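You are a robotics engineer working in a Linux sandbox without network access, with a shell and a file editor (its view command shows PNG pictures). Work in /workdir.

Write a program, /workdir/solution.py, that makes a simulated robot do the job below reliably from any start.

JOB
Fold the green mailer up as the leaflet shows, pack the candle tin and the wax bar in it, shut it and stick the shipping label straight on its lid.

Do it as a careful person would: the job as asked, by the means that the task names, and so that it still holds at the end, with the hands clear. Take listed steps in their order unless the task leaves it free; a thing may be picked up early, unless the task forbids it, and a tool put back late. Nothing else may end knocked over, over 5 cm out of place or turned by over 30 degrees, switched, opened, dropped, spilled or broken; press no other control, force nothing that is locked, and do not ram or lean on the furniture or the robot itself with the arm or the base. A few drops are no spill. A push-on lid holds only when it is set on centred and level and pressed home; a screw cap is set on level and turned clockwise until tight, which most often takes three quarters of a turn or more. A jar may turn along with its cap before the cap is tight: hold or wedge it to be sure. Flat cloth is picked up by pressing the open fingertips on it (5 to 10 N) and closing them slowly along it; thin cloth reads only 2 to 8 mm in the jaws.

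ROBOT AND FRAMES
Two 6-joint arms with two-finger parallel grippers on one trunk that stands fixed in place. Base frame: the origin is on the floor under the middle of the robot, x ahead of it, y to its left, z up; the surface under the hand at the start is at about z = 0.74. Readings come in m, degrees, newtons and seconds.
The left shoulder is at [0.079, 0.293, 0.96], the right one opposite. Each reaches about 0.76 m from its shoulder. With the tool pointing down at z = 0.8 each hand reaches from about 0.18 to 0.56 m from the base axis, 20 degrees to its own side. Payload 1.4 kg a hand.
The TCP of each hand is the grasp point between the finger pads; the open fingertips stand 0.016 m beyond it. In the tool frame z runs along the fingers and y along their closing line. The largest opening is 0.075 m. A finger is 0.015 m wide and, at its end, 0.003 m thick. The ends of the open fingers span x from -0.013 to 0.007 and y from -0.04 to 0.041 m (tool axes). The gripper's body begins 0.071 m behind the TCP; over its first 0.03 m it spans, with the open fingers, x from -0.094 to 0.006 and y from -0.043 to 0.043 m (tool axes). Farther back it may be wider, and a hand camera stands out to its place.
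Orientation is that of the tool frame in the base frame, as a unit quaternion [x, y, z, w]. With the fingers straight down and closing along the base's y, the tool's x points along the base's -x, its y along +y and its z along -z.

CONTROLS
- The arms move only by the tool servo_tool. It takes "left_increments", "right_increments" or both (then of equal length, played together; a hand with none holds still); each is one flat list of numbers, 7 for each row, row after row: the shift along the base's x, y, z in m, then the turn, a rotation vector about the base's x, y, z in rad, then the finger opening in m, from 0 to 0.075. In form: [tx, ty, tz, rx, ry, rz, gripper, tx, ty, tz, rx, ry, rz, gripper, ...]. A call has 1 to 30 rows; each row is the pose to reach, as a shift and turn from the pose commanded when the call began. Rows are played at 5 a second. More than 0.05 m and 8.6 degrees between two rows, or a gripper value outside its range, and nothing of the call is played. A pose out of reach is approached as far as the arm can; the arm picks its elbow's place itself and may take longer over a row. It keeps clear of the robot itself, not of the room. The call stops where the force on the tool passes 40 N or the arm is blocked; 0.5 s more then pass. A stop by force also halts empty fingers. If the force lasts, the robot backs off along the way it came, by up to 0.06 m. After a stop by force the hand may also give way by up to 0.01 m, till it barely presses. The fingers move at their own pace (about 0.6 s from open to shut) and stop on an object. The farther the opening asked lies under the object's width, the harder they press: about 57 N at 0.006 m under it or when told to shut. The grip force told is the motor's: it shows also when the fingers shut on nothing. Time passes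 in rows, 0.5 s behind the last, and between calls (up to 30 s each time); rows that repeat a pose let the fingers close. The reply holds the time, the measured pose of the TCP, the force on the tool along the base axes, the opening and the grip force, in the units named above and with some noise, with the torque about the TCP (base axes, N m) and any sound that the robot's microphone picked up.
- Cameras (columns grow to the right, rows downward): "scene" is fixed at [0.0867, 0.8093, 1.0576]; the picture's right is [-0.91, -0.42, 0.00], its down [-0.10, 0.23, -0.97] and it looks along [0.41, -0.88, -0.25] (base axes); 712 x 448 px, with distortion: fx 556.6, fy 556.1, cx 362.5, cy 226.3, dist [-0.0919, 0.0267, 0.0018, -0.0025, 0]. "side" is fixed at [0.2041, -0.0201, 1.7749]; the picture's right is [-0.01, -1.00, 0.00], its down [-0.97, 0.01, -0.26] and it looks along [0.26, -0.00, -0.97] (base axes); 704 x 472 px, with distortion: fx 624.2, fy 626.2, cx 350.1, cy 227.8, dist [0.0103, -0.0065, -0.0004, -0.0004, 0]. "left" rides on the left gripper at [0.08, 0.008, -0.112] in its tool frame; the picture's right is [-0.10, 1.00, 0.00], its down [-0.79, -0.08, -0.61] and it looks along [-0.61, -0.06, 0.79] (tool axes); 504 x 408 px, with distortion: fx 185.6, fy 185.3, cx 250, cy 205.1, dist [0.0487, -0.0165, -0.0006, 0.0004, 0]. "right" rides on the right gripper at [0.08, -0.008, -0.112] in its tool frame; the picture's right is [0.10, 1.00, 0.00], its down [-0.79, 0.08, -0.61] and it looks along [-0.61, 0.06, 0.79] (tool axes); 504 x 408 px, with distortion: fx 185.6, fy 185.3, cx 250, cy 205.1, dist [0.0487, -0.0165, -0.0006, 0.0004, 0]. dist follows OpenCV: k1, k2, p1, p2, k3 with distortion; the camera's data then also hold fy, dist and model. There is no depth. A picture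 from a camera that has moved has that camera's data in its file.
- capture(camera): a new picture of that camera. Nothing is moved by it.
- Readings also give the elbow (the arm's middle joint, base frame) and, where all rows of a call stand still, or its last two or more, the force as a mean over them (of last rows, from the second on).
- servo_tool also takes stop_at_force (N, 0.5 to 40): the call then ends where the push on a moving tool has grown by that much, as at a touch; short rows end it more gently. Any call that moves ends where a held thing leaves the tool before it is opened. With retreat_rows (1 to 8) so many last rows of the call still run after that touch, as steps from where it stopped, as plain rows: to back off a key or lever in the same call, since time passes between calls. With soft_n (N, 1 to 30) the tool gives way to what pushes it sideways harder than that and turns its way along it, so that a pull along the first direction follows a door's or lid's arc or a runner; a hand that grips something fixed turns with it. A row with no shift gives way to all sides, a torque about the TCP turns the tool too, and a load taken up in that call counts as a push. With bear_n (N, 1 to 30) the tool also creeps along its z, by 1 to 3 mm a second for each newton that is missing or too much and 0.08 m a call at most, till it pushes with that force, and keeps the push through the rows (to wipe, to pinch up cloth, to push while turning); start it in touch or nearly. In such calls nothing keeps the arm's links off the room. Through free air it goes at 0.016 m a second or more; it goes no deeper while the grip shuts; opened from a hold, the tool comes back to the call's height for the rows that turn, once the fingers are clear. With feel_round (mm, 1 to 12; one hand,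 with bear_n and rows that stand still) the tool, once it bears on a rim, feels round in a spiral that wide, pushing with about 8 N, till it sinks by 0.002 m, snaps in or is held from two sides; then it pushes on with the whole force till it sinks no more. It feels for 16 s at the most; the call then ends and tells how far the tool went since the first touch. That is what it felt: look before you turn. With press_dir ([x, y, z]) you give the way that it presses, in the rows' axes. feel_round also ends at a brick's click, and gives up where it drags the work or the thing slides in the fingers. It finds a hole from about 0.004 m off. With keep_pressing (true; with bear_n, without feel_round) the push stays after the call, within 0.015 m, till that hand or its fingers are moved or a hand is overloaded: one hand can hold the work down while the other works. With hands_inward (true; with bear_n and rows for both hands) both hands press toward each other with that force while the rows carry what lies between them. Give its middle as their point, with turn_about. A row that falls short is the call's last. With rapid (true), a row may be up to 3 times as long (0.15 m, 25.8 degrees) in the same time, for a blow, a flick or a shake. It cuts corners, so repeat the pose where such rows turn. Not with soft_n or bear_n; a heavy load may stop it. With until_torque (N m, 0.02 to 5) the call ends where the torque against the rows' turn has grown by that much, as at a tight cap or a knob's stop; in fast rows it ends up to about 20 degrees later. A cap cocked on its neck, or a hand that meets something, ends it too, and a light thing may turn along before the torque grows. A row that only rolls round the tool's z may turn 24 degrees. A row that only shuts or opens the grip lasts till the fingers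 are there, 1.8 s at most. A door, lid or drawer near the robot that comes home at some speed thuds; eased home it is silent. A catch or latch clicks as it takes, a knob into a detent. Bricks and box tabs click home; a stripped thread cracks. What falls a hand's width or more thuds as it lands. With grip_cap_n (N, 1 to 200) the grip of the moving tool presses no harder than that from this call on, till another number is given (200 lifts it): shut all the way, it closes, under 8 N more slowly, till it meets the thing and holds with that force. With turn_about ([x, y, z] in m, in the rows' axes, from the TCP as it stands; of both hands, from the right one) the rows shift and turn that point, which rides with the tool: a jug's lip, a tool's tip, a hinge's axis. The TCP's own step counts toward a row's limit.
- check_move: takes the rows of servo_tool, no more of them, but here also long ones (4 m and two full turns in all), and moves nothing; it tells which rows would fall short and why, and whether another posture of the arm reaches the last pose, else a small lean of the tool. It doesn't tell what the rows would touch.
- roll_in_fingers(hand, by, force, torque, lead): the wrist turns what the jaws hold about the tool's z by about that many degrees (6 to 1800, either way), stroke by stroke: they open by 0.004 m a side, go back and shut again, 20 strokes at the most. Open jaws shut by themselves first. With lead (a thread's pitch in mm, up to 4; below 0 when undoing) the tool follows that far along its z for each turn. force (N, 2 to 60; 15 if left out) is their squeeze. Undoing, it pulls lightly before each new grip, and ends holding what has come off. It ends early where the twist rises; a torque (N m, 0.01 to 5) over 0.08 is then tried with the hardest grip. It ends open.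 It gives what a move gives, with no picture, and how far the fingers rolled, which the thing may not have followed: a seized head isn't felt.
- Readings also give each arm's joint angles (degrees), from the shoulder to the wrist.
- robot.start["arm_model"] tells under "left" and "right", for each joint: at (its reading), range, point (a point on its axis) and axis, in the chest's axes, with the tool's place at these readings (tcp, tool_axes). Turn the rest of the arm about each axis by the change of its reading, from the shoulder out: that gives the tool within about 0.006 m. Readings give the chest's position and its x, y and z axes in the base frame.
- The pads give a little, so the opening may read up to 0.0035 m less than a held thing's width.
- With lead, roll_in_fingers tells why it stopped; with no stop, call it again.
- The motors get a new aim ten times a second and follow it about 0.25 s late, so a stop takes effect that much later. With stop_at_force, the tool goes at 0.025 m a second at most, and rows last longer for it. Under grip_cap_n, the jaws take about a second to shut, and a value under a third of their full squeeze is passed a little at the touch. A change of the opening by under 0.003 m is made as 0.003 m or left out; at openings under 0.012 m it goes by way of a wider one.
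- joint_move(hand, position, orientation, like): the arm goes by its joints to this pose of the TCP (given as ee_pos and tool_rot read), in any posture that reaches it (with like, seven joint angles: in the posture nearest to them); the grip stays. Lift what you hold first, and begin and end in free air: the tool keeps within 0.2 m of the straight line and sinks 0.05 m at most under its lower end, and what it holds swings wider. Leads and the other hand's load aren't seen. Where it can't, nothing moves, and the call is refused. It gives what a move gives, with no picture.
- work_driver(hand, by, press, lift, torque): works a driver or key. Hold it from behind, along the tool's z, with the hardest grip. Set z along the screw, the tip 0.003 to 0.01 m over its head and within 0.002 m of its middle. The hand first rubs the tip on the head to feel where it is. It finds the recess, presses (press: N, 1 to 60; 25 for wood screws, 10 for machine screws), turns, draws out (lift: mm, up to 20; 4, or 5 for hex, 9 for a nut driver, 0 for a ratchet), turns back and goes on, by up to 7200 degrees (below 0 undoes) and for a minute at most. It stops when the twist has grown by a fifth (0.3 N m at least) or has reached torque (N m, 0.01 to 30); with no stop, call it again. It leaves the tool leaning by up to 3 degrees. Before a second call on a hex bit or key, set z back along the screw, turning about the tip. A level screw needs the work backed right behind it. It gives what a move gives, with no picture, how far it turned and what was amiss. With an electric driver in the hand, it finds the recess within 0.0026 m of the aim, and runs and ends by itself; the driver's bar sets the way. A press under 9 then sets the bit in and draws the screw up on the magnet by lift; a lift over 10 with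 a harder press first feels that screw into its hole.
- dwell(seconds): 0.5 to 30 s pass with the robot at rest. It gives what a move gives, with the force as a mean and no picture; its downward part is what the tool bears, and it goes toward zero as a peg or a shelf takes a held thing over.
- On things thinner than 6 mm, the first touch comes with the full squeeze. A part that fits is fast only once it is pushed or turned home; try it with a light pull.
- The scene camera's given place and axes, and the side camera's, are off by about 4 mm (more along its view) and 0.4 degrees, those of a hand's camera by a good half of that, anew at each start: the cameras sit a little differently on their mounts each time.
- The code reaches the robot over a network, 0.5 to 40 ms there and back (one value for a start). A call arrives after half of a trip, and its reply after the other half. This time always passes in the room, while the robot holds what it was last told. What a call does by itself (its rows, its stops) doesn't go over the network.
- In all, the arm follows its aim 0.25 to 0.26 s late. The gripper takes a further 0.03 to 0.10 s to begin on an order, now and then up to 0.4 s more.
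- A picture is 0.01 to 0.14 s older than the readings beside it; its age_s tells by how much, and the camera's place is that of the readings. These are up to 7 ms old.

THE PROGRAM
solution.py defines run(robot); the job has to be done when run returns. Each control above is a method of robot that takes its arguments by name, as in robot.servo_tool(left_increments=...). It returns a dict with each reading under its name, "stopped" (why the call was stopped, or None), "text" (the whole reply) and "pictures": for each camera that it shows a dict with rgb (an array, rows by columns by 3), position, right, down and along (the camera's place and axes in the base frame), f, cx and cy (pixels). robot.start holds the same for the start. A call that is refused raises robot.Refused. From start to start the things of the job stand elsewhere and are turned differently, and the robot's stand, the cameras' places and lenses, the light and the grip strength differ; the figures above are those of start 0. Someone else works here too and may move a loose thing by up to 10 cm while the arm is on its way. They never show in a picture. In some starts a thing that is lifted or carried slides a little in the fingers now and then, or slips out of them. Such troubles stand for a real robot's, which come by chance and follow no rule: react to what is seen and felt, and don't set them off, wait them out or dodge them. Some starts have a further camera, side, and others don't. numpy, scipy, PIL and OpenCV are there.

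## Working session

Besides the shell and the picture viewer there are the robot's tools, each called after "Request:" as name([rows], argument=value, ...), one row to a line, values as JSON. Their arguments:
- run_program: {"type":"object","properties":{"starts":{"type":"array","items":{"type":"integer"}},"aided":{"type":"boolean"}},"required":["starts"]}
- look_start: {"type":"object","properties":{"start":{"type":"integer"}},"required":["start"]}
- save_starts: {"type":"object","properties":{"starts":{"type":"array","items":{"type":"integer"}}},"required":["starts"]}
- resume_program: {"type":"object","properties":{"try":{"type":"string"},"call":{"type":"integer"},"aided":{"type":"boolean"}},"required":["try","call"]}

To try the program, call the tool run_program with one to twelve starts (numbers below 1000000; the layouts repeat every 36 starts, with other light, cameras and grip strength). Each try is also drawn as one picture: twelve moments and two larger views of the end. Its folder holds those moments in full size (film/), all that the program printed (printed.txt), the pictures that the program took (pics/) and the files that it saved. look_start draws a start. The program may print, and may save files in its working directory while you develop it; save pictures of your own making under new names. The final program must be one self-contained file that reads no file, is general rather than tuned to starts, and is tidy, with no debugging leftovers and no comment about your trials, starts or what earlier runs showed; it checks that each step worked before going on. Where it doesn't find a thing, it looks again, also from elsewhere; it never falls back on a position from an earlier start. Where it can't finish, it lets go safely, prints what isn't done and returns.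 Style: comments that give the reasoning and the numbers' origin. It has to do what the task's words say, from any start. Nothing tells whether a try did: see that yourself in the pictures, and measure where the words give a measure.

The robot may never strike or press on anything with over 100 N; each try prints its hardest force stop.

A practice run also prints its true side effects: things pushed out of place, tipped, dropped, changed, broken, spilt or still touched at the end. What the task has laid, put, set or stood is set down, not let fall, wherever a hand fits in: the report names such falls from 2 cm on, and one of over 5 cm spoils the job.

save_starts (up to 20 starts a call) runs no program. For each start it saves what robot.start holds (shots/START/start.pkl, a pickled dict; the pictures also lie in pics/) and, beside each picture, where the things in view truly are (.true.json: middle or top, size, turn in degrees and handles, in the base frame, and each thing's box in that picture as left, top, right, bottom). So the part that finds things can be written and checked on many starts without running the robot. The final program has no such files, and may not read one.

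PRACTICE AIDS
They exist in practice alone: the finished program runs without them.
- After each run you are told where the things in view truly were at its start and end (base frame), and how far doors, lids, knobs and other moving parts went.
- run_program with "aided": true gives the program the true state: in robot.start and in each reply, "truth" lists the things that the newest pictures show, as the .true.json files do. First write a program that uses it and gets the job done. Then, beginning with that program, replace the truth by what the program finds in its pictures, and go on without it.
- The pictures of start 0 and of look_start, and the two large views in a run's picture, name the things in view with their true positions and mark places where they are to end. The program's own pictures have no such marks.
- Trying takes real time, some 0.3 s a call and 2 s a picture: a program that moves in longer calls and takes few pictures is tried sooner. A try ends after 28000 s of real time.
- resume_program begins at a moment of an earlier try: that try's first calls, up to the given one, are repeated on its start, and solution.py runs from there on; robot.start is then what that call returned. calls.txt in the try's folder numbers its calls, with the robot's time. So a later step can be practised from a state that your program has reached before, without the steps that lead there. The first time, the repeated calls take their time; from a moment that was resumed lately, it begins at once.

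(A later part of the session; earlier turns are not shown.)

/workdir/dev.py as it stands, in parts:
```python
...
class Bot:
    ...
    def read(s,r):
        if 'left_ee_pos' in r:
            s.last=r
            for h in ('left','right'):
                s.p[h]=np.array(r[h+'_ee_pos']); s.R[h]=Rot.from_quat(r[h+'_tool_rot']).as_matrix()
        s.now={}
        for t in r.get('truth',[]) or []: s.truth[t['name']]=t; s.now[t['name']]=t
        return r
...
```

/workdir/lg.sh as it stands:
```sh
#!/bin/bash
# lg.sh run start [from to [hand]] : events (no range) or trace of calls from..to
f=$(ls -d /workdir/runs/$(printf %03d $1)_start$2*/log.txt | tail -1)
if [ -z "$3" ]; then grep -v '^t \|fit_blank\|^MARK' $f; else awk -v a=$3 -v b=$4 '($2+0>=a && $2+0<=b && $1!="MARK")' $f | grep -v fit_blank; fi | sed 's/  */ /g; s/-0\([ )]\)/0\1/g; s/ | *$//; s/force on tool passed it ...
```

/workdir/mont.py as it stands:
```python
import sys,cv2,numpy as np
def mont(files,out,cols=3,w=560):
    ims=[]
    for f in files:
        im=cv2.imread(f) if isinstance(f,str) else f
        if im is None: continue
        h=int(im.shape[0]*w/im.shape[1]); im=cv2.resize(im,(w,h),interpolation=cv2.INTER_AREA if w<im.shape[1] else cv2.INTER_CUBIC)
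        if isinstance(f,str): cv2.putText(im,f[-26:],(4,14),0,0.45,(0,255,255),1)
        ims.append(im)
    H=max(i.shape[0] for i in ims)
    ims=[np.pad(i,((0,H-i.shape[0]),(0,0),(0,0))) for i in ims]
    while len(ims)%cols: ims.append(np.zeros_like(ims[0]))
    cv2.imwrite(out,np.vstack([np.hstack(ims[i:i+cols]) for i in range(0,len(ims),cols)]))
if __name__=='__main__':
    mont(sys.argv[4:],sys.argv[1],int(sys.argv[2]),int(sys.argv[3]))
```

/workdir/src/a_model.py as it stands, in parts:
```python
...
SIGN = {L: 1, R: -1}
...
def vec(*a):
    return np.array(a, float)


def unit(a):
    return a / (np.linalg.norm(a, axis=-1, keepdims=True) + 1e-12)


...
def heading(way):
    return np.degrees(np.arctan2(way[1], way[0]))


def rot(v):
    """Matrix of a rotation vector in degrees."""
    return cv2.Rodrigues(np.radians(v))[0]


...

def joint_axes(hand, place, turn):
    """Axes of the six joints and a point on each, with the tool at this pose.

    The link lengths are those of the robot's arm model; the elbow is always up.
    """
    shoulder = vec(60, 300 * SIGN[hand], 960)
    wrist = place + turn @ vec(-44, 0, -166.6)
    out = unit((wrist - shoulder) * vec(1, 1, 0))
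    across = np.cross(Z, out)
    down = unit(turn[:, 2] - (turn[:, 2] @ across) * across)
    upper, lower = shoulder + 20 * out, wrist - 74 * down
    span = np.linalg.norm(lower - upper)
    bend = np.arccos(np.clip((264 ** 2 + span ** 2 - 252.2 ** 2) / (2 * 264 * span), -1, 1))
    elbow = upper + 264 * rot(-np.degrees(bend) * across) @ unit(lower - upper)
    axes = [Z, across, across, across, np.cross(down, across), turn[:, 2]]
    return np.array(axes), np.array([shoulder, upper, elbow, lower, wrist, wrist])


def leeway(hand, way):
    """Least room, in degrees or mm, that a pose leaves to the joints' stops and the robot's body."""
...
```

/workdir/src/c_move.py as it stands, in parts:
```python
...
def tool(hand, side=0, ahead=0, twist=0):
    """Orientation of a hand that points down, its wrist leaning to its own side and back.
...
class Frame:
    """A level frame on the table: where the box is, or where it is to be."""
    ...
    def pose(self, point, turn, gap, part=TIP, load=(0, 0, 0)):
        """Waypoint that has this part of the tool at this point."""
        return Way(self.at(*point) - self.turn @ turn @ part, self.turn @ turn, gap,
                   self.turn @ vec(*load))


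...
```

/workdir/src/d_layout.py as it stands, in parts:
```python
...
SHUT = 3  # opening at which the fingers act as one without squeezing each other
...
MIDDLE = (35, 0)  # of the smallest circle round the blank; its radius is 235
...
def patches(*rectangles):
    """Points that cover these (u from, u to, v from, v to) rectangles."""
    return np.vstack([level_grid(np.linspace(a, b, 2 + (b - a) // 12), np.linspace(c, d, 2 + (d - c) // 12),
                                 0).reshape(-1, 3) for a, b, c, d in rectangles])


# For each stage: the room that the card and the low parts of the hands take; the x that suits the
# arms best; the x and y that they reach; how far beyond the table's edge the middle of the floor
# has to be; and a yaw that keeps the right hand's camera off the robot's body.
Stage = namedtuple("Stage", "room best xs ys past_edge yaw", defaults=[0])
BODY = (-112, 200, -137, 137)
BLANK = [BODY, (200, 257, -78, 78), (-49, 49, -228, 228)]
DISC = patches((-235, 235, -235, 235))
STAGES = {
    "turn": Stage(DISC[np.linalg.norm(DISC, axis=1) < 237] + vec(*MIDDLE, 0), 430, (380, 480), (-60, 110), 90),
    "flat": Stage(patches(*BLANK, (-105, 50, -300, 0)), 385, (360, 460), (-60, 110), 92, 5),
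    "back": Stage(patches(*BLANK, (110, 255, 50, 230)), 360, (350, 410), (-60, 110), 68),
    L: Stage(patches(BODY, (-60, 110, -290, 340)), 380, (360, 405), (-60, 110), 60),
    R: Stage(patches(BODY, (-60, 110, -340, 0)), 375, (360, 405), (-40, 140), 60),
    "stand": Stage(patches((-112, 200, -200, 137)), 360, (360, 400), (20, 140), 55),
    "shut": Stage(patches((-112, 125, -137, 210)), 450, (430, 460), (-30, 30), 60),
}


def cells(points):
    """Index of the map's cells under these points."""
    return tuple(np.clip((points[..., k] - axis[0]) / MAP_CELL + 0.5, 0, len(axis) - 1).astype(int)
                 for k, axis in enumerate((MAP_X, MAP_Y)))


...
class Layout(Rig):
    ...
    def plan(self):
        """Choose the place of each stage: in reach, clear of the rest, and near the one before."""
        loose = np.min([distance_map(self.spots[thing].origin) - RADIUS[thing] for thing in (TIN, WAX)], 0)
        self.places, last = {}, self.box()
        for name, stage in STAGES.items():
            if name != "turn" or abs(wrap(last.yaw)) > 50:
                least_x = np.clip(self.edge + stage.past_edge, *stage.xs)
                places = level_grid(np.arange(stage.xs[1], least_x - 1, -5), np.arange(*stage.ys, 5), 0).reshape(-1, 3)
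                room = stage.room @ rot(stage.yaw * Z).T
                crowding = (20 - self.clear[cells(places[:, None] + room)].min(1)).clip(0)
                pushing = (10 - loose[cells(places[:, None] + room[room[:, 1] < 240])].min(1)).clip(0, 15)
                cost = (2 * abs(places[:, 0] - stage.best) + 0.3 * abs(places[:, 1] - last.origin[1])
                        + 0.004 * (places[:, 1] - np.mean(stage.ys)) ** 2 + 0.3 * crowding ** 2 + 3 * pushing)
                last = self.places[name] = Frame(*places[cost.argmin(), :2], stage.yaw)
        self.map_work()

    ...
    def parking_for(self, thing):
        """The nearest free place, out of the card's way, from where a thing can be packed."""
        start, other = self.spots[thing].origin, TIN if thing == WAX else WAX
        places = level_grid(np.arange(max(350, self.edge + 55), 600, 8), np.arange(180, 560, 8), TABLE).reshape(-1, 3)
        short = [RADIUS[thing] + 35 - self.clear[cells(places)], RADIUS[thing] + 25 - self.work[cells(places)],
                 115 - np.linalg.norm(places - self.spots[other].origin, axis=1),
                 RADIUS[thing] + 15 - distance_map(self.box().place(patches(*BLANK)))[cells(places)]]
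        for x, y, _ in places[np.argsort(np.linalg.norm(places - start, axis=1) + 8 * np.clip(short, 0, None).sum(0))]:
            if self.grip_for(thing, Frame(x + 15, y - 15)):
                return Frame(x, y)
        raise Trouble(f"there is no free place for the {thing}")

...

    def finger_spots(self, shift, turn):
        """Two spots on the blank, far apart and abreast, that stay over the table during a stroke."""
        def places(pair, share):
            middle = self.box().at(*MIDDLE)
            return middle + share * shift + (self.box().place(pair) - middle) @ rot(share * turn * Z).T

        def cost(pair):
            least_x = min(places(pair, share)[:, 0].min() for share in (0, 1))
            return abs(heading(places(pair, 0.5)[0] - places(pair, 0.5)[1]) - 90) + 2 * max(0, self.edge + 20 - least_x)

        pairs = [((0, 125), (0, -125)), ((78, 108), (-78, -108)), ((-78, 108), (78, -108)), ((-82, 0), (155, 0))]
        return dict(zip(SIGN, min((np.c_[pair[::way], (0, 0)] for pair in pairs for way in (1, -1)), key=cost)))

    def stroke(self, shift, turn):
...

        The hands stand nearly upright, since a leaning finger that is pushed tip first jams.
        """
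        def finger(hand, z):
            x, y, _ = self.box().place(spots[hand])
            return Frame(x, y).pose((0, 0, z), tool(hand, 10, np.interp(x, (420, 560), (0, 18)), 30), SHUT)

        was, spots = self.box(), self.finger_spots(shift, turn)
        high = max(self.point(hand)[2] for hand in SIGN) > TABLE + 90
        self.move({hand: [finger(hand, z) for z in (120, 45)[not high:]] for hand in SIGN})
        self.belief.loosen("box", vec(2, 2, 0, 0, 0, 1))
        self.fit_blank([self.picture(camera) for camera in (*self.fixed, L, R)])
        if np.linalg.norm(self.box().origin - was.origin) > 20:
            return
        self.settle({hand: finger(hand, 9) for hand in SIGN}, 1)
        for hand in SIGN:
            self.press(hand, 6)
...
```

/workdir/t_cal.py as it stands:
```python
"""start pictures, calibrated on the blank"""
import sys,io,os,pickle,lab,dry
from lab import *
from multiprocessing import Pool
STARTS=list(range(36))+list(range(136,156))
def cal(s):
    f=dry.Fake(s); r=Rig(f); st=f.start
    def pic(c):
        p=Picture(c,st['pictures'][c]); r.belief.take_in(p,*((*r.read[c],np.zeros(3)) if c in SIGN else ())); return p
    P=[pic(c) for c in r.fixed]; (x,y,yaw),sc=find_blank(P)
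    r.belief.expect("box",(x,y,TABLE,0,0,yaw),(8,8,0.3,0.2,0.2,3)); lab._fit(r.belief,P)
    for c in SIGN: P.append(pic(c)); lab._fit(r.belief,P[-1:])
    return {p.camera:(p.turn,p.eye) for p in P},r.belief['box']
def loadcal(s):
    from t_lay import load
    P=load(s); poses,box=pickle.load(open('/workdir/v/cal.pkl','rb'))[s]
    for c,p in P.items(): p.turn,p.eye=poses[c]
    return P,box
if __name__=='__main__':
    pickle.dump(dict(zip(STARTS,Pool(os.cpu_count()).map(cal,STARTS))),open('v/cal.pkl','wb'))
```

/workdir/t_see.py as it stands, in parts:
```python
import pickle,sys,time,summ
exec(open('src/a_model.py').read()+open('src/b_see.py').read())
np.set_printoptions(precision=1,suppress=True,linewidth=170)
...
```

```bash
cd /workdir; python3 - <<'E'
import re
p='src/d_layout.py'; s=open(p).read()
a=s.index('# For each stage'); b=s.index('def cells')
s=s[:a]+'''# For each stage: the room that the card and the low parts of the hands take; the x that suits the
# arms best; the x and y that they reach; how far beyond the table's edge the middle of the floor
# has to be; the most of x + 0.45 y that the right arm reaches; and a yaw that keeps its camera off
# the robot's body.
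Stage = namedtuple("Stage", "room best xs ys past_edge far yaw", defaults=[500, 0])
BODY = (-112, 200, -137, 137)
BLANK = [BODY, (200, 257, -78, 78), (-49, 49, -228, 228)]
DISC = patches((-235, 235, -235, 235))
STAGES = {
    "turn": Stage(DISC[np.linalg.norm(DISC, axis=1) < 237] + vec(*MIDDLE, 0), 430, (380, 480), (-60, 110), 90),
    "flat": Stage(patches(*BLANK, (-105, 50, -300, 0)), 385, (360, 460), (-60, 110), 92, yaw=5),
    "back": Stage(patches(*BLANK, (110, 255, 50, 230)), 360, (350, 410), (-60, 110), 68, 408),
    L: Stage(patches(BODY, (-60, 110, -290, 340)), 380, (360, 405), (-60, 110), 60),
    R: Stage(patches(BODY, (-60, 110, -340, 0)), 375, (360, 405), (-40, 140), 60, 435),
    "stand": Stage(patches((-112, 200, -200, 137)), 360, (360, 400), (20, 140), 55),
    "shut": Stage(patches((-112, 125, -137, 210)), 450, (430, 460), (-30, 30), 60),
}


'''+s[b:]
s=s.replace('''                        + 0.004 * (places[:, 1] - np.mean(stage.ys)) ** 2 + 0.3 * crowding ** 2 + 3 * pushing)''','''                        + 0.004 * (places[:, 1] - np.mean(stage.ys)) ** 2 + 0.3 * crowding ** 2 + 3 * pushing
                        + 12 * (places @ vec(1, 0.45, 0) - stage.far).clip(0))''')
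s=s.replace('''        for x, y, _ in places[np.argsort(np.linalg.norm(places - start, axis=1) + 8 * np.clip(short, 0, None).sum(0))]:''','''        cost = np.linalg.norm(places - start, axis=1) + 8 * np.clip(short, 0, None).sum(0) + (places[:, 0] - 500).clip(0)
        for x, y, _ in places[np.argsort(cost)]:''')
a=s.index('    def finger_spots'); b=s.index('        high = max(')
s=s[:a]+'''    def fingertip(self, hand, points, z):
        """A fingertip over the first of these points, leaning just enough to reach them all.

        A leaning finger that is pushed tip first tends to jam.
        """
        out = max((points - shoulder(hand)) * vec(1, 1, 0), key=np.linalg.norm)
        lean = np.interp(np.linalg.norm(out), (430, 640), (0, 42)) * np.cross(unit(out), Z)
        return Frame(*points[0][:2]).pose((0, 0, z), rot(lean) @ tool(hand, 10, 0, 30), SHUT)

    def track_of(self, spot, shift, turn):
        """Where a spot of the blank is at the start, the middle and the end of a stroke."""
        middle = self.box().at(*MIDDLE)
        return np.array([middle + share * shift + rot(share * turn * Z) @ (self.box().at(*spot) - middle)
                         for share in (0, 0.5, 1)])

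    def finger_spots(self, shift, turn):
        """Two spots on the blank, far apart and abreast, that stay in reach and over the table."""
        def cost(spots):
            tracks = {hand: self.track_of(spots[hand], shift, turn) for hand in SIGN}
            room = min(min(leeway(hand, self.fingertip(hand, track[::way], 0)), track[:, 0].min() - self.edge - 10)
                       for hand, track in tracks.items() for way in (1, -1))
            return abs(heading(tracks[L][1] - tracks[R][1]) - 90) + 2 * max(0, 10 - room)

        pairs = [((0, 125), (0, -125)), ((78, 108), (-78, -108)), ((-78, 108), (78, -108)), ((-82, 0), (155, 0))]
        return min((dict(zip(SIGN, pair[::way])) for pair in pairs for way in (1, -1)), key=cost)

    def stroke(self, shift, turn):
        """Slide and turn the flat blank with two fingertips."""
        def finger(hand, z):
            return self.fingertip(hand, self.track_of(spots[hand], shift, turn), z)

        was, spots = self.box(), self.finger_spots(shift, turn)
'''+s[b:]
open(p,'w').write(s)
p='src/a_model.py'; s=open(p).read()
s=s.replace('''def joint_axes(hand, place, turn):''','''def shoulder(hand):
    return vec(60, 300 * SIGN[hand], 960)


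def joint_axes(hand, place, turn):''').replace('''    shoulder = vec(60, 300 * SIGN[hand], 960)
    wrist = place''','''    wrist = place''').replace('(wrist - shoulder) *','(wrist - shoulder(hand)) *').replace('upper, lower = shoulder + 20','upper, lower = shoulder(hand) + 20').replace('np.array([shoulder, upper','np.array([shoulder(hand), upper')
open(p,'w').write(s)
E
timeout 570 python3 t_plan.py f "[9,13,18,22,12,34,10,20,21,0]" | cut -c1-260
```

```text
9 edge 348 tu(440 25)20 fl(440 25)56 ba(410 -5)68 le(405 -5)52 ri(405 10)52 st(400 40)48 sh(450 25)96 shoves 1 w(709 394)>(563 396) (20, 70) 
13 edge 332 tu(430 40)18 fl(425 40)36 ba(400 -10)30 le(395 -10)28 ri(395 10)28 st(390 40)23 sh(450 5)54 shoves 1 w(571 271)>(515 340) (15, 70) 
18 edge 340 tu(430 -15)34 fl(435 -15)28 ba(410 -15)76 le(400 -15)29 ri(400 10)20 st(395 40)104 sh(450 25)152 shoves 0 (20, 70) 
22 edge 292 tu(430 -15)40 fl(385 -10)92 ba(360 -10)124 le(380 -10)82 ri(375 0)65 st(360 20)176 sh(450 20)160 shoves 2 c(447 192)>(446 284) w(591 188)>(566 300) (20, 70) 
12 edge 332 fl(425 60)34 ba(400 15)89 le(395 15)16 ri(395 15)16 st(390 40)87 sh(450 25)137 shoves 1 w(643 379)>(403 444) (20, 70) 
34 edge 292 fl(385 60)61 ba(360 60)70 le(380 60)28 ri(375 60)36 st(360 60)36 sh(450 25)64 shoves 0 (20, 70) 
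10 edge 340 fl(435 105)-13 ba(410 50)14 le(400 105)-9 ri(405 135)-25 st(395 115)88 sh(450 25)60 shoves 0 (20, 70) steer:-5jl raise_back:-6jr latch:-5jr
20 edge 340 fl(435 65)12 ba(410 -5)16 le(400 60)20 ri(400 100)8 st(395 65)112 sh(450 -5)108 shoves 1 c(532 243)>(499 348) (45, 70) 
21 edge 352 fl(445 60)60 ba(410 -5)40 le(405 -5)40 ri(405 10)52 st(400 40)20 sh(450 25)69 shoves 0 (20, 70) 
0 edge 236 fl(385 -15)28 ba(360 -15)79 le(360 -15)16 ri(375 95)18 st(360 95)132 sh(450 25)116 shoves 0 (20, 70) 
```

Request:
run_program(starts=[0,35,29,9], aided=true)

```text
start 0: the program ran to its end; ended at 271 s after 303 calls; force stops 1, the hardest at 47 N; side effects: none; picture: runs/087_start0/film.png
truly, at the start (base frame, m): green mailer middle [0.432, -0.019, 0.741], turned -91.0 degrees; candle tin middle [0.351, 0.291, 0.75], turned -88.0 degrees; green mailer inside top [0.436, -0.02, 0.743], turned -91.0 degrees; wax bar middle [0.488, 0.309, 0.749], turned -94.0 degrees; shipping label middle [0.538, -0.319, 0.815], turned -87.0 degrees; green mailer right front ear middle [0.354, -0.128, 0.741], turned to -0.0 degrees (shut 90.0, open 0.0); green mailer front wall middle [0.354, -0.018, 0.741], turned to 0.0 degrees (shut 90.0, open 0.0); green mailer left inner wall middle [0.435, 0.174, 0.741], turned to -0.0 degrees (shut 90.0, open 0.0); green mailer left front ear middle [0.358, 0.092, 0.741], turned to -0.0 degrees (shut 90.0, open 0.0); green mailer left wall top middle [0.435, 0.14, 0.741], turned to -0.0 degrees (shut 90.0, open 0.0); green mailer left outer wall middle [0.434, 0.106, 0.741], turned to -0.0 degrees (shut 90.0, open 0.0); green mailer right outer wall middle [0.43, -0.144, 0.741], turned to -0.0 degrees (shut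 90.0, open 0.0); green mailer right wall top middle [0.43, -0.179, 0.741], turned to -0.0 degrees (shut 90.0, open 0.0); green mailer right inner wall middle [0.429, -0.213, 0.741], turned to -0.0 degrees (shut 90.0, open 0.0); green mailer left back ear middle [0.51, 0.089, 0.741], turned to 0.0 degrees (shut 90.0, open 0.0); green mailer right back ear middle [0.507, -0.131, 0.741], turned to 0.0 degrees (shut 90.0, open 0.0)
truly, at the end (base frame, m): green mailer middle [0.556, -0.025, 0.782], turned -82.0 degrees; candle tin middle [0.351, 0.291, 0.75], turned -88.0 degrees; green mailer inside top [0.559, -0.024, 0.779], turned -82.0 degrees; wax bar middle [0.488, 0.309, 0.749], turned -94.0 degrees; shipping label middle [0.538, -0.319, 0.815], turned -87.0 degrees; green mailer front wall middle [0.551, -0.025, 0.847], turned to 66.5 degrees (shut 90.0, open 0.0); green mailer left front ear middle [0.553, 0.066, 0.834], turned to 89.0 degrees (shut 90.0, open 0.0); green mailer left outer wall middle [0.57, 0.072, 0.798], turned to 89.2 degrees (shut 90.0, open 0.0); green mailer left inner wall middle [0.572, 0.065, 0.798], turned to 97.6 degrees (shut 90.0, open 0.0); green mailer left back ear middle [0.596, 0.072, 0.762], turned to 88.9 degrees (shut 90.0, open 0.0); green mailer back wall middle [0.61, -0.017, 0.742], turned to 60.2 degrees (shut 90.0, open 0.0); green mailer left wall top middle [0.597, 0.073, 0.814], turned to 81.7 degrees (shut 90.0, open 0.0); green mailer right outer wall middle [0.574, -0.148, 0.782], turned to 1.2 degrees (shut 90.0, open 0.0); green mailer right front ear middle [0.57, -0.132, 0.842], turned to 19.9 degrees (shut 90.0, open 0.0); green mailer right wall top middle [0.579, -0.183, 0.783], turned to -0.5 degrees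 (shut 90.0, open 0.0); green mailer right back ear middle [0.624, -0.126, 0.742], turned to 0.1 degrees (shut 90.0, open 0.0)
truly, parts that move: green mailer right front ear turns from 90 (shut) to 0 (open) degrees: -0 at the start, -0 to 44.6 on the way, 19.9 at the end; green mailer front wall turns from 90 (shut) to 0 (open) degrees: 0 at the start, -28.8 to 112.4 on the way, 66.5 at the end; green mailer left inner wall turns from 90 (shut) to 0 (open) degrees: -0 at the start, -0.5 to 110.3 on the way, 97.6 at the end; green mailer left front ear turns from 90 (shut) to 0 (open) degrees: -0 at the start, -0 to 152.3 on the way, 89 at the end; green mailer left wall top turns from 90 (shut) to 0 (open) degrees: -0 at the start, -0.8 to 101.4 on the way, 81.7 at the end; green mailer left outer wall turns from 90 (shut) to 0 (open) degrees: -0 at the start, -3.2 to 90.4 on the way, 89.2 at the end; green mailer right outer wall turns from 90 (shut) to 0 (open) degrees: -0 at the start, -9 to 1.4 on the way, 1.2 at the end; green mailer right wall top turns from 90 (shut) to 0 (open) degrees: -0 at the start, -6.3 to 5.2 on the way, -0.5 at the end

start 35: the program ran to its end; ended at 347 s after 390 calls; force stops 0; side effects: sp mailer right side is still touched; picture: runs/087_start35/film.png
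truly, at the start (base frame, m): green mailer middle [0.426, -0.141, 0.741], turned -95.0 degrees; candle tin middle [0.451, 0.144, 0.75], turned 176.0 degrees; green mailer inside top [0.43, -0.141, 0.743], turned -95.0 degrees; wax bar middle [0.645, 0.107, 0.749], turned -23.0 degrees; shipping label middle [0.602, -0.388, 0.815], turned -101.0 degrees; green mailer right front ear middle [0.341, -0.245, 0.741], turned to -0.0 degrees (shut 90.0, open 0.0); green mailer front wall middle [0.349, -0.135, 0.741], turned to -0.0 degrees (shut 90.0, open 0.0); green mailer right outer wall middle [0.416, -0.266, 0.741], turned to -0.0 degrees (shut 90.0, open 0.0); green mailer right wall top middle [0.413, -0.3, 0.741], turned to -0.0 degrees (shut 90.0, open 0.0); green mailer right inner wall middle [0.41, -0.334, 0.741], turned to -0.0 degrees (shut 90.0, open 0.0); green mailer right back ear middle [0.493, -0.257, 0.741], turned to 0.0 degrees (shut 90.0, open 0.0); green mailer back wall middle [0.504, -0.148, 0.741], turned to -0.0 degrees (shut 90.0, open 0.0); green mailer left front ear middle [0.359, -0.025, 0.741], turned to -0.0 degrees (shut 90.0, open 0.0); green mailer left outer wall middle [0.437, -0.017, 0.741], turned to -0.0 degrees (shut 90.0, open 0.0); green mailer right lid wing middle [0.571, -0.258, 0.741], turned to 0.0 degrees (shut 90.0, open 0.0); folded teal t-shirt middle [0.542, 0.535, 0.771], turned -89.0 degrees
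truly, at the end (base frame, m): green mailer middle [0.394, 0.013, 0.743], turned -91.0 degrees; candle tin middle [0.454, 0.29, 0.75], turned 175.0 degrees; green mailer inside top [0.398, 0.013, 0.744], turned -91.0 degrees; wax bar middle [0.556, 0.305, 0.749], turned 0.0 degrees; shipping label middle [0.602, -0.388, 0.815], turned -101.0 degrees; green mailer right outer wall middle [0.392, -0.112, 0.747], turned to 7.2 degrees (shut 90.0, open 0.0); green mailer front wall middle [0.336, 0.014, 0.773], turned to 65.3 degrees (shut 90.0, open 0.0); green mailer right front ear middle [0.346, -0.092, 0.776], turned to 38.6 degrees (shut 90.0, open 0.0); green mailer right wall top middle [0.392, -0.147, 0.751], turned to -0.6 degrees (shut 90.0, open 0.0); green mailer right back ear middle [0.466, -0.099, 0.754], turned to 6.3 degrees (shut 90.0, open 0.0); green mailer right inner wall middle [0.391, -0.18, 0.755], turned to -0.3 degrees (shut 90.0, open 0.0); green mailer left front ear middle [0.356, 0.104, 0.779], turned to 88.9 degrees (shut 90.0, open 0.0); green mailer left inner wall middle [0.397, 0.099, 0.776], turned to 99.5 degrees (shut 90.0, open 0.0); green mailer left wall top middle [0.398, 0.103, 0.806], turned to 79.7 degrees (shut 90.0, open 0.0); green mailer left outer wall middle [0.397, 0.106, 0.774], turned to 89.1 degrees (shut 90.0, open 0.0); green mailer back wall middle [0.47, 0.011, 0.753], turned to 22.1 degrees (shut 90.0, open 0.0)
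truly, parts that move: green mailer right front ear turns from 90 (shut) to 0 (open) degrees: -0 at the start, -0 to 84.7 on the way, 38.6 at the end; green mailer front wall turns from 90 (shut) to 0 (open) degrees: -0 at the start, -14.9 to 91.3 on the way, 65.3 at the end; green mailer right outer wall turns from 90 (shut) to 0 (open) degrees: -0 at the start, -1.3 to 31.9 on the way, 7.2 at the end; green mailer right wall top turns from 90 (shut) to 0 (open) degrees: -0 at the start, -0.6 to 12 on the way, -0.6 at the end; green mailer right inner wall turns from 90 (shut) to 0 (open) degrees: -0 at the start, -0.3 to 1.3 on the way, -0.3 at the end; green mailer right back ear turns from 90 (shut) to 0 (open) degrees: 0 at the start, 0 to 11.1 on the way, 6.3 at the end; green mailer back wall turns from 90 (shut) to 0 (open) degrees: -0 at the start, -1.7 to 108.7 on the way, 22.1 at the end; green mailer left front ear turns from 90 (shut) to 0 (open) degrees: -0 at the start, -0 to 90 on the way, 88.9 at the end

start 29: the program ran to its end; ended at 317 s after 359 calls; force stops 1, the hardest at 43 N; side effects: none; picture: runs/087_start29/film.png
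truly, at the start (base frame, m): green mailer middle [0.378, -0.041, 0.741], turned -112.0 degrees; candle tin middle [0.387, 0.238, 0.75], turned 162.0 degrees; green mailer inside top [0.382, -0.043, 0.743], turned -112.0 degrees; wax bar middle [0.492, 0.373, 0.749], turned -102.0 degrees; shipping label middle [0.52, -0.3, 0.815], turned -106.0 degrees; green mailer right outer wall middle [0.331, -0.157, 0.741], turned to -0.0 degrees (shut 90.0, open 0.0); green mailer right front ear middle [0.266, -0.115, 0.741], turned to -0.0 degrees (shut 90.0, open 0.0); green mailer right wall top middle [0.318, -0.19, 0.741], turned to -0.0 degrees (shut 90.0, open 0.0); green mailer right inner wall middle [0.306, -0.221, 0.741], turned to -0.0 degrees (shut 90.0, open 0.0); green mailer front wall middle [0.306, -0.012, 0.741], turned to 0.0 degrees (shut 90.0, open 0.0); green mailer right back ear middle [0.408, -0.172, 0.741], turned to 0.0 degrees (shut 90.0, open 0.0); green mailer left front ear middle [0.348, 0.089, 0.741], turned to -0.0 degrees (shut 90.0, open 0.0); green mailer back wall middle [0.45, -0.071, 0.741], turned to -0.0 degrees (shut 90.0, open 0.0); green mailer left wall top middle [0.437, 0.107, 0.741], turned to -0.0 degrees (shut 90.0, open 0.0); green mailer left outer wall middle [0.424, 0.075, 0.741], turned to -0.0 degrees (shut 90.0, open 0.0); green mailer left inner wall middle [0.45, 0.138, 0.741], turned to -0.0 degrees (shut 90.0, open 0.0)
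truly, at the end (base frame, m): green mailer middle [0.55, 0.083, 0.745], turned -77.0 degrees; candle tin middle [0.373, 0.363, 0.75], turned 163.0 degrees; green mailer inside top [0.554, 0.084, 0.747], turned -77.0 degrees; wax bar middle [0.492, 0.373, 0.749], turned -102.0 degrees; shipping label middle [0.52, -0.3, 0.815], turned -106.0 degrees; green mailer front wall middle [0.489, 0.069, 0.768], turned to 61.5 degrees (shut 90.0, open 0.0); green mailer left front ear middle [0.486, 0.161, 0.778], turned to 88.8 degrees (shut 90.0, open 0.0); green mailer right front ear middle [0.519, -0.036, 0.77], turned to 19.6 degrees (shut 90.0, open 0.0); green mailer left wall top middle [0.526, 0.171, 0.808], turned to 80.9 degrees (shut 90.0, open 0.0); green mailer left outer wall middle [0.527, 0.174, 0.777], turned to 89.0 degrees (shut 90.0, open 0.0); green mailer left inner wall middle [0.529, 0.167, 0.778], turned to 98.3 degrees (shut 90.0, open 0.0); green mailer right outer wall middle [0.578, -0.039, 0.745], turned to 0.6 degrees (shut 90.0, open 0.0); green mailer right wall top middle [0.585, -0.073, 0.746], turned to 0.6 degrees (shut 90.0, open 0.0); green mailer left back ear middle [0.579, 0.182, 0.785], turned to 88.6 degrees (shut 90.0, open 0.0); green mailer back wall middle [0.615, 0.098, 0.773], turned to 46.4 degrees (shut 90.0, open 0.0); green mailer right inner wall middle [0.593, -0.106, 0.747], turned to 0.1 degrees (shut 90.0, open 0.0)
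truly, parts that move: green mailer right outer wall turns from 90 (shut) to 0 (open) degrees: -0 at the start, -6.4 to 1.9 on the way, 0.6 at the end; green mailer right front ear turns from 90 (shut) to 0 (open) degrees: -0 at the start, -0 to 44.8 on the way, 19.6 at the end; green mailer right wall top turns from 90 (shut) to 0 (open) degrees: -0 at the start, -0 to 5 on the way, 0.6 at the end; green mailer right inner wall turns from 90 (shut) to 0 (open) degrees: -0 at the start, -0 to 0.2 on the way, 0.1 at the end; green mailer front wall turns from 90 (shut) to 0 (open) degrees: 0 at the start, -28.7 to 111.4 on the way, 61.5 at the end; green mailer right back ear turns from 90 (shut) to 0 (open) degrees: 0 at the start, 0 to 0.1 on the way, 0.1 at the end; green mailer left front ear turns from 90 (shut) to 0 (open) degrees: -0 at the start, -0 to 160.9 on the way, 88.8 at the end; green mailer back wall turns from 90 (shut) to 0 (open) degrees: -0 at the start, -0.1 to 119.6 on the way, 46.4 at the end

start 9: the program ran to its end; ended at 280 s after 366 calls; force stops 0; side effects: sp mailer is still touched; picture: runs/087_start9/film.png
truly, at the start (base frame, m): green mailer middle [0.513, -0.048, 0.741], turned 105.0 degrees; candle tin middle [0.45, 0.362, 0.75], turned -122.0 degrees; green mailer inside top [0.51, -0.049, 0.743], turned 105.0 degrees; wax bar middle [0.709, 0.394, 0.749], turned -113.0 degrees; shipping label middle [0.62, -0.273, 0.815], turned -96.0 degrees; green mailer tuck flap middle [0.294, -0.109, 0.741], turned to -0.0 degrees (shut 90.0, open 0.0); green mailer right lid wing middle [0.337, 0.012, 0.741], turned to 0.0 degrees (shut 90.0, open 0.0); green mailer lid middle [0.364, -0.089, 0.741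], turned to -0.0 degrees (shut 90.0, open 0.0); green mailer right back ear middle [0.41, 0.038, 0.741], turned to 0.0 degrees (shut 90.0, open 0.0); green mailer right inner wall middle [0.462, 0.139, 0.741], turned to -0.0 degrees (shut 90.0, open 0.0); green mailer left lid wing middle [0.393, -0.19, 0.741], turned to 0.0 degrees (shut 90.0, open 0.0); green mailer right wall top middle [0.471, 0.106, 0.741], turned to -0.0 degrees (shut 90.0, open 0.0); green mailer back wall middle [0.438, -0.069, 0.741], turned to -0.0 degrees (shut 90.0, open 0.0); green mailer right outer wall middle [0.48, 0.072, 0.741], turned to -0.0 degrees (shut 90.0, open 0.0); green mailer left back ear middle [0.469, -0.175, 0.741], turned to 0.0 degrees (shut 90.0, open 0.0); green mailer right front ear middle [0.558, 0.078, 0.741], turned to -0.0 degrees (shut 90.0, open 0.0)
truly, at the end (base frame, m): green mailer middle [0.44, 0.023, 0.741], turned -92.0 degrees; candle tin middle [0.45, 0.362, 0.75], turned -122.0 degrees; green mailer inside top [0.444, 0.023, 0.743], turned -92.0 degrees; wax bar middle [0.541, 0.402, 0.749], turned -179.0 degrees; shipping label middle [0.62, -0.273, 0.815], turned -96.0 degrees; green mailer right front ear middle [0.36, -0.084, 0.744], turned to 7.1 degrees (shut 90.0, open 0.0); green mailer front wall middle [0.362, 0.026, 0.741], turned to 0.0 degrees (shut 90.0, open 0.0); green mailer back wall middle [0.518, 0.02, 0.742], turned to 0.0 degrees (shut 90.0, open 0.0); green mailer left outer wall middle [0.445, 0.148, 0.742], turned to 0.1 degrees (shut 90.0, open 0.0); green mailer left front ear middle [0.368, 0.136, 0.742], turned to 0.1 degrees (shut 90.0, open 0.0); green mailer left back ear middle [0.52, 0.13, 0.742], turned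 to 0.1 degrees (shut 90.0, open 0.0); green mailer right outer wall middle [0.435, -0.102, 0.742], turned to 0.1 degrees (shut 90.0, open 0.0); green mailer left wall top middle [0.446, 0.183, 0.742], turned to 0.2 degrees (shut 90.0, open 0.0); green mailer right wall top middle [0.434, -0.137, 0.742], turned to 0.2 degrees (shut 90.0, open 0.0); green mailer right inner wall middle [0.433, -0.171, 0.742], turned to -0.0 degrees (shut 90.0, open 0.0); green mailer left inner wall middle [0.447, 0.217, 0.742], turned to -0.0 degrees (shut 90.0, open 0.0)
truly, parts that move: green mailer tuck flap turns from 90 (shut) to 0 (open) degrees: -0 at the start, -0 to -0 on the way, 0 at the end; green mailer right lid wing turns from 90 (shut) to 0 (open) degrees: 0 at the start, 0 to 0.1 on the way, 0.1 at the end; green mailer lid turns from 90 (shut) to 0 (open) degrees: -0 at the start, -0 to -0 on the way, 0 at the end; green mailer right back ear turns from 90 (shut) to 0 (open) degrees: 0 at the start, 0 to 0.1 on the way, 0.1 at the end; green mailer right inner wall turns from 90 (shut) to 0 (open) degrees: -0 at the start, -0 to -0 on the way, -0 at the end; green mailer left lid wing turns from 90 (shut) to 0 (open) degrees: 0 at the start, 0 to 0.1 on the way, 0.1 at the end; green mailer right wall top turns from 90 (shut) to 0 (open) degrees: -0 at the start, -0 to 0.2 on the way, 0.2 at the end; green mailer back wall turns from 90 (shut) to 0 (open) degrees: -0 at the start, -0 to -0 on the way, 0 at the end
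```

```bash
cd /workdir; ./lg.sh 87 0 | tail -32
```

```text
 saw 10 can 1.27 (349 290 0) err(-2 -1 0)
 saw 10 wax 3.12 (485 308 -94) err(-3 -1 0)
 saw 10 lab 3.25 (538 -319 3) err(0 0 0)
plan edge 240 fl(385 -15)28 ba(360 -15)80 le(360 -15)16 ri(375 95)18 st(360 95)133 sh(450 25)116
 see 42 prise_ear:45 409 err(-2 -2 0 0 0 -1) 
 see 50 prise_ear:48 200 err(-4 -1 1 0 0 0) 
 see 64 prise_ear:65 217 err(-5 -4 1 0 0 0) 
 see 77 take_front:99 425 err(-4 1 1 0 0 0) 
 STOP 81 take_front:109 (right hand): held thing left tool; commanded 
 see 89 follow:34 615 err(-4 3 0 0 0 0) 
 see 93 follow:34 553 err(-4 3 0 0 0 0) 
 see 111 follow:34 638 err(-6 4 1 0 0 0) 
 see 116 follow:34 615 err(-5 4 1 0 0 0) 
 see 132 follow:34 771 Lfe=72/76? err(-6 5 0 0 0 -1) 
 see 147 follow:34 653 err(-6 6 1 0 0 0) 
 STOP 176 sweep:194 (left hand): held thing left tool; commanded p
 STOP 178 sweep:194 (left hand): held thing left tool; commanded p
 EXTRA 189 latch:227 {'heard': 'click'}
 see 196 follow:34 539 err(-5 6 0 0 0 0) 
 STOP 198 change_hands:255 (left hand): F 47 
 see 208 follow:34 14 F=71/66 B=49/44 err(-54 160 0 1 0 7) 
 see 224 follow:34 16 B=44/71 Rfe=68/20? Rout=-0/-9 Rtop=0/-6 Rin=0/-5 err(-166 138 -46 1 0 -7) 
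 see 239 follow:34 20 B=42/60 lid=-7/-1 Rfe=68/20? Rbe=68/0? err(-191 127 -39 1 0 -9) 
TROUBLE the right tab did not click
```

```bash
cd /workdir; ./lg.sh 87 0 186 210; ./lg.sh 87 29 | tail -22
```

```text
186 latch:227 L(-10 96 22)~(3 8 -3)F(0 -2 16)g9 r(-69 -24 45)~(-1 -1 0)F(2 4 1)g2
187 latch:227 L(-10 95 21)~(3 8 -4)F(-2 -1 20)g9 r(-69 -24 45)~(-1 -1 0)F(2 4 1)g2 | Lin=107 Ltop=74
188 latch:227 L(-10 96 20)~(4 8 -6)F(0 -2 25)g9 r(-69 -24 45)~(-1 -1 0)F(2 3 1)g2 | Lin=102 Ltop=78
 EXTRA 189 latch:227 {'heard': 'click'}
189 latch:227 L(-12 96 19)~(5 7 -7)F(0 -1 27)g9 r(-69 -24 45)~(-1 -1 0)F(2 4 2)g2 | Lin=100 Ltop=80
190 latch:228 L(-9 99 10)~(2 5 0)F(-5 2 0)g18 r(-70 -24 45)~(0 -1 0)F(0 2 5)g2
191 latch:235 L(-9 99 10)~(3 5 0)F(3 -1 -1)g26 r(-70 -24 45)~(0 -1 0)F(1 2 4)g2 | Lin=98
192 latch:236 L(-6 100 82)~(0 5 3)F(0 1 -2)g26 r(-70 -24 45)~(0 -1 0)F(1 1 5)g2
193 change_hands:253 L(-88 100 78)~(6 -2 5)F(3 -2 -1)g26 r(-70 -24 45)~(0 -1 0)F(0 2 4)g2
 see 196 follow:34 539 err(-5 6 0 0 0 0) 
197 change_hands:255 L(-94 89 48)~(-16 -6 -10)F(-12 18 29)g26 r(-75 -21 43)~(-18 19 1)F(6 -9 6)g3 | (409 -54 2 3 -10)
 STOP 198 change_hands:255 (left hand): F 47 
198 change_hands:255 L(-91 88 54)~(-33 -8 -24)F(-4 5 10)g26 r(-73 -22 45)~(-22 23 0)F(2 -2 1)g2 | (412 -56 2 2 -10)
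199 grip_front:113 L(-84 92 59)~(-8 -2 -5)F(-1 4 7)g0 r(-76 -24 43)~(-1 1 0)F(1 -4 2)g2
200 let_go:38 l(-94 90 53)~(0 0 1)F(1 0 2)g0 R(-80 -20 42)~(2 -3 1)F(-2 -2 2)g26
201 let_go:38 l(-94 91 52)~(0 -1 1)F(0 0 2)g0 R(-93 -48 84)~(-3 -7 -2)F(1 2 -2)g26
202 change_hands:258 L(-99 93 47)~(6 -5 8)F(0 1 2)g0
203 change_hands:259 l(-101 94 45)~(8 -6 10)F(1 0 0)g0 R(-89 -117 107)~(1 -2 3)F(-4 0 0)g3
204 steer:21 L(-150 195 52)~(4 -6 9)F(2 -1 -3)g0
205 fold_ears:164 l(-155 194 50)~(8 -7 11)F(0 -1 -2)g0 R(-124 -19 70)~(10 -3 2)F(0 0 2)g3
 see 208 follow:34 14 F=71/66 B=49/44 err(-54 160 0 1 0 7) 
209 fold_ears:166 l(-154 194 50)~(8 -6 11)F(1 0 -2)g0 R(-149 -14 16)~(13 1 6)F(1 0 2)g3
210 fold_ears:166 l(-154 194 50)~(8 -6 11)F(1 0 -2)g0 R(-134 14 28)~(4 -5 -2)F(0 -1 2)g3
 saw 10 lab 4.03 (522 -302 -15) err(2 -2 1)
plan edge 200 fl(370 -50)16 ba(350 -45)4 le(380 80)20 ri(375 120)14 st(360 60)41 sh(450 -15)25
 saw 12 can 0.31 (388 236 0) err(1 -2 0)
 saw 28 can 0.37 (373 364 0) err(0 1 0)
 see 95 prise_ear:45 427 err(0 -4 0 0 0 0) 
 see 104 prise_ear:48 210 err(-2 -3 1 0 0 0) 
 see 121 prise_ear:65 220 err(-3 -6 1 0 0 1) 
 see 134 take_front:99 400 err(0 -2 1 0 0 0) 
 STOP 138 take_front:109 (right hand): held thing left tool; commanded 
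 see 146 follow:34 585 err(0 0 -1 0 0 0) 
 see 150 follow:34 551 err(0 -1 0 -1 0 1) 
 see 169 follow:34 645 err(-2 1 1 0 0 0) 
 see 174 follow:34 694 err(-1 1 1 0 0 0) 
 see 190 follow:34 775 Lfe=71/81? err(-2 2 1 0 0 0) 
 see 205 follow:34 672 Lfe=72/81? Lwing=0/27 err(-2 3 1 0 0 0) 
 EXTRA 246 latch:228 {'heard': 'click'}
 see 252 follow:34 606 err(-3 4 0 0 0 0) 
 STOP 254 change_hands:255 (left hand): F 43 
 see 264 follow:34 1 B=50/44? err(-84 100 -14 0 0 16) 
 see 280 follow:34 18 B=49/44 Rfe=68/23? err(-155 71 0 0 0 -13) 
 see 295 follow:34 36 F=71/62 B=24/46 Rfe=68/20? Rbe=68/0? err(-185 39 -4 -1 1 -17) 
TROUBLE the right tab did not click
```

```bash
cd /workdir; ./lg.sh 87 0 76 185 | grep -v 'fold_ears' | cut -c1-140 | awk 'NR<=200' | grep '|\|see' | head -70; python3 mont.py v/a.png 2 750 runs/087_start0/ov/196_left.jpg runs/087_start0/ov/196_scene.jpg
```

```text
 see 77 take_front:99 425 err(-4 1 1 0 0 0) 
80 take_front:108 l(-3 21 7)~(2 -2 6)F(3 5 25)g2 R(-55 -22 48)~(-1 2 -3)F(-4 -3 3)g15 | F=84 (401 -27 0 0 6)
81 take_front:109 l(2 18 13)~(-2 2 0)F(3 2 7)g2 R(-63 -28 42)~(2 -8 -1)F(-1 0 1)g4 | F=76
83 grip_front:113 l(-5 22 4)~(4 -2 9)F(4 5 28)g2 R(-60 -30 42)~(0 -6 -1)F(1 4 1)g2 | F=79
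85 raise_front:120 L(-6 36 27)~(2 2 5)F(4 -2 -1)g2 r(-61 -28 43)~(0 -5 -2)F(1 2 1)g2 | (401 -30 0 0 5)
 see 89 follow:34 615 err(-4 3 0 0 0 0) 
90 steer:21 R(-63 -26 46)~(-4 -3 -2)F(2 1 1)g2 | (373 -19 2 1 0)
 see 93 follow:34 553 err(-4 3 0 0 0 0) 
101 raise_back:137 l(84 53 7)~(6 -2 10)F(2 7 28)g1 R(8 -26 139)~(-18 -2 -3)F(-6 2 0)g2 | F=-12 lid=6 B=101 (433 -20 52 108 0)
102 raise_back:138 l(68 53 7)~(6 -2 10)F(1 6 28)g1 R(29 -26 125)~(-16 -2 3)F(-8 3 0)g2 | F=-29 lid=9 Lout=-3 B=121 (449 -20 46 130 0)
103 raise_back:139 l(124 53 7)~(6 -2 10)F(2 6 28)g1 R(-30 -27 122)~(0 -2 -2)F(1 3 5)g2 | F=34 lid=0 B=57 Lout=0 (393 -20 40 57 0)
106 raise_back:143 R(-63 -26 48)~(2 -2 -4)F(0 -2 4)g2 | F=77 B=51 (374 -20 2 2 2)
107 raise_back:144 R(-43 -23 45)~(-12 -8 -5)F(3 0 18)g2 | F=112 Rout=-7 Rtop=5 (397 -18 2 2 0)
108 raise_back:145 R(-69 -26 43)~(3 -5 -2)F(-2 -1 8)g2 | F=69 Rfe=20 Rout=0 Rtop=1 (370 -16 0 0 2)
 see 111 follow:34 638 err(-6 4 1 0 0 0) 
 see 116 follow:34 615 err(-5 4 1 0 0 0) 
 see 132 follow:34 771 Lfe=72/76? err(-6 5 0 0 0 -1) 
 see 147 follow:34 653 err(-6 6 1 0 0 0) 
148 raise_outer:181 L(-28 283 74)~(5 -4 5)F(-1 0 2)g2 R(-64 -24 156)~(-6 2 -1)F(-1 0 -2)g2 | F=36 (371 -89 94 29 -3)
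149 raise_outer:183 L(-17 284 22)~(6 -3 5)F(-1 -1 1)g2 R(-63 -23 153)~(-1 3 2)F(0 1 -2)g2 | (364 -91 90 31 -2)
150 raise_outer:183 L(4 214 21)~(6 -5 9)F(2 1 -2)g2 R(-62 -23 152)~(5 3 4)F(-1 -2 -1)g2 | (357 -26 86 31 0)
151 raise_outer:183 L(10 211 20)~(1 -9 10)F(4 4 -3)g2 R(-60 -21 111)~(11 13 11)F(-2 -2 2)g2 | Lin=7 F=40 Ltop=8 Lout=8 (354 -40 44 30 -1)
152 raise_outer:183 L(-8 184 23)~(2 -8 10)F(3 2 -1)g2 R(-67 -21 82)~(12 16 13)F(0 -1 2)g2 | Lin=18 Ltop=20 F=50 Lout=13 (365 -37 22 20 -2)
153 raise_outer:183 L(-31 160 26)~(6 -7 10)F(1 1 -1)g2 R(-71 -24 63)~(4 12 8)F(-1 -1 1)g2 | Ltop=26 F=55 Lout=19 (381 -28 10 12 -3)
154 raise_outer:183 L(-33 145 37)~(5 -7 10)F(2 3 -2)g2 R(-73 -24 56)~(-4 9 4)F(0 0 2)g2 | Ltop=20 F=58 Lout=33 Lin=12 (387 -24 8 8 -3)
155 raise_outer:183 L(-30 125 51)~(7 -4 6)F(3 2 -2)g2 R(-74 -23 54)~(-7 7 1)F(1 -4 0)g2 | Ltop=10 Lout=58 Lin=6
156 raise_outer:183 L(-26 108 55)~(7 -4 6)F(0 3 -2)g2 R(-74 -23 54)~(-10 5 -2)F(3 1 -2)g2 | Lfe=84 Lout=81 Lbe=83 (383 -24 6 7 -2)
158 raise_outer:188 l(-24 109 54)~(7 -5 7)F(0 2 -3)g2 R(-74 -23 51)~(-9 5 -3)F(1 -1 4)g2 | Lout=80 F=60
160 raise_outer:188 l(-24 109 54)~(6 -5 7)F(-1 0 -2)g2 R(-75 -23 47)~(-9 5 -2)F(1 -1 4)g2 | F=62 (382 -24 2 3 -2)
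162 raise_outer:188 l(-24 108 54)~(6 -5 7)F(0 2 -3)g2 R(-75 -24 43)~(-9 5 -2)F(0 -2 4)g2 | F=65
163 raise_outer:188 l(-24 108 54)~(6 -5 7)F(0 1 -2)g2 R(-75 -23 42)~(-9 4 -3)F(-1 -2 8)g2 | Lout=82 (382 -23 0 0 -2)
165 turn_front:213 l(-31 106 54)~(4 -4 7)F(1 1 -2)g2 R(-61 -22 47)~(-6 1 1)F(-2 -2 3)g2 | Lfe=88 F=82 Lout=84 Lbe=85 (391 -22 0 0 -2)
166 sweep:194 L(-8 110 105)~(2 -1 7)F(0 -1 -2)g2 r(-62 -22 46)~(-5 1 1)F(-1 -1 4)g2 | Lout=80 Lbe=81
167 sweep:194 L(-12 91 108)~(3 0 3)F(-5 2 0)g2 r(-62 -22 46)~(-5 2 1)F(-2 0 4)g2 | Lin=8 Ltop=14 Lout=87 Lbe=87
168 sweep:194 L(-13 97 92)~(3 -1 1)F(-3 3 2)g46 r(-62 -22 46)~(-5 2 1)F(0 0 5)g2 | Lin=15 Ltop=23 Lout=90 Lfe=90 Lbe=90
169 sweep:194 L(-13 90 75)~(3 2 1)F(-3 2 2)g62 r(-62 -22 46)~(-5 2 1)F(-1 0 3)g2 | Ltop=52 Lin=18
170 turn_front:213 R(-72 -22 45)~(-2 1 0)F(3 1 2)g2 | Ltop=55 F=68 (387 -22 0 0 -2)
171 sweep:194 L(-15 88 59)~(2 1 1)F(1 0 3)g59 r(-71 -23 45)~(-3 1 0)F(3 2 3)g2 | Ltop=84 Lout=88 Lbe=88
172 sweep:194 L(-17 85 46)~(2 2 1)F(-3 2 4)g53 r(-71 -23 45)~(-3 1 0)F(2 1 3)g2 | Ltop=92 Lin=30 Lfe=93
173 sweep:194 L(-17 84 33)~(2 3 3)F(-3 2 3)g47 r(-71 -23 45)~(-3 1 0)F(2 2 3)g2 | Lin=37 Ltop=101 Lfe=88
174 sweep:194 L(-17 86 24)~(3 3 3)F(-3 1 2)g42 r(-71 -23 45)~(-2 1 0)F(1 1 3)g2 | Lin=49
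175 sweep:194 L(-16 89 17)~(3 4 4)F(-5 1 3)g33 r(-71 -23 45)~(-2 1 0)F(1 2 1)g2 | Lin=59
176 sweep:194 L(-15 88 17)~(4 10 3)F(0 0 -1)g23 r(-70 -21 46)~(-3 0 -1)F(0 -1 1)g2 | Lin=76 Ltop=89
177 sweep:194 L(-14 90 19)~(4 8 2)F(4 -5 -3)g22 R(-71 -22 45)~(-2 0 0)F(1 1 6)g2 | Lin=78 Ltop=88
178 sweep:194 L(-13 92 21)~(3 10 3)F(-3 1 0)g19 r(-70 -22 47)~(-3 -2 -2)F(-1 0 2)g2 | Lin=99 Ltop=74 (385 -18 2 1 -1)
180 latch:224 L(-11 96 26)~(2 8 2)F(-2 0 -3)g9 r(-70 -24 46)~(-2 -2 -1)F(0 1 5)g2 | Lout=90 Lin=110 Ltop=70 Lbe=89
181 latch:224 L(-10 97 26)~(1 7 2)F(4 -5 -2)g14 r(-69 -24 46)~(-1 -2 0)F(0 1 5)g2 | Lin=108
182 latch:224 L(-10 96 27)~(1 7 1)F(-4 2 0)g9 r(-69 -25 46)~(-1 -2 -1)F(0 0 5)g2 | Ltop=72 (383 -15 2 1 -1)
185 latch:227 L(-9 96 22)~(3 8 0)F(-4 -1 13)g9 r(-69 -24 45)~(-1 -1 0)F(2 4 1)g2 | (382 -16 0 0 0)
```

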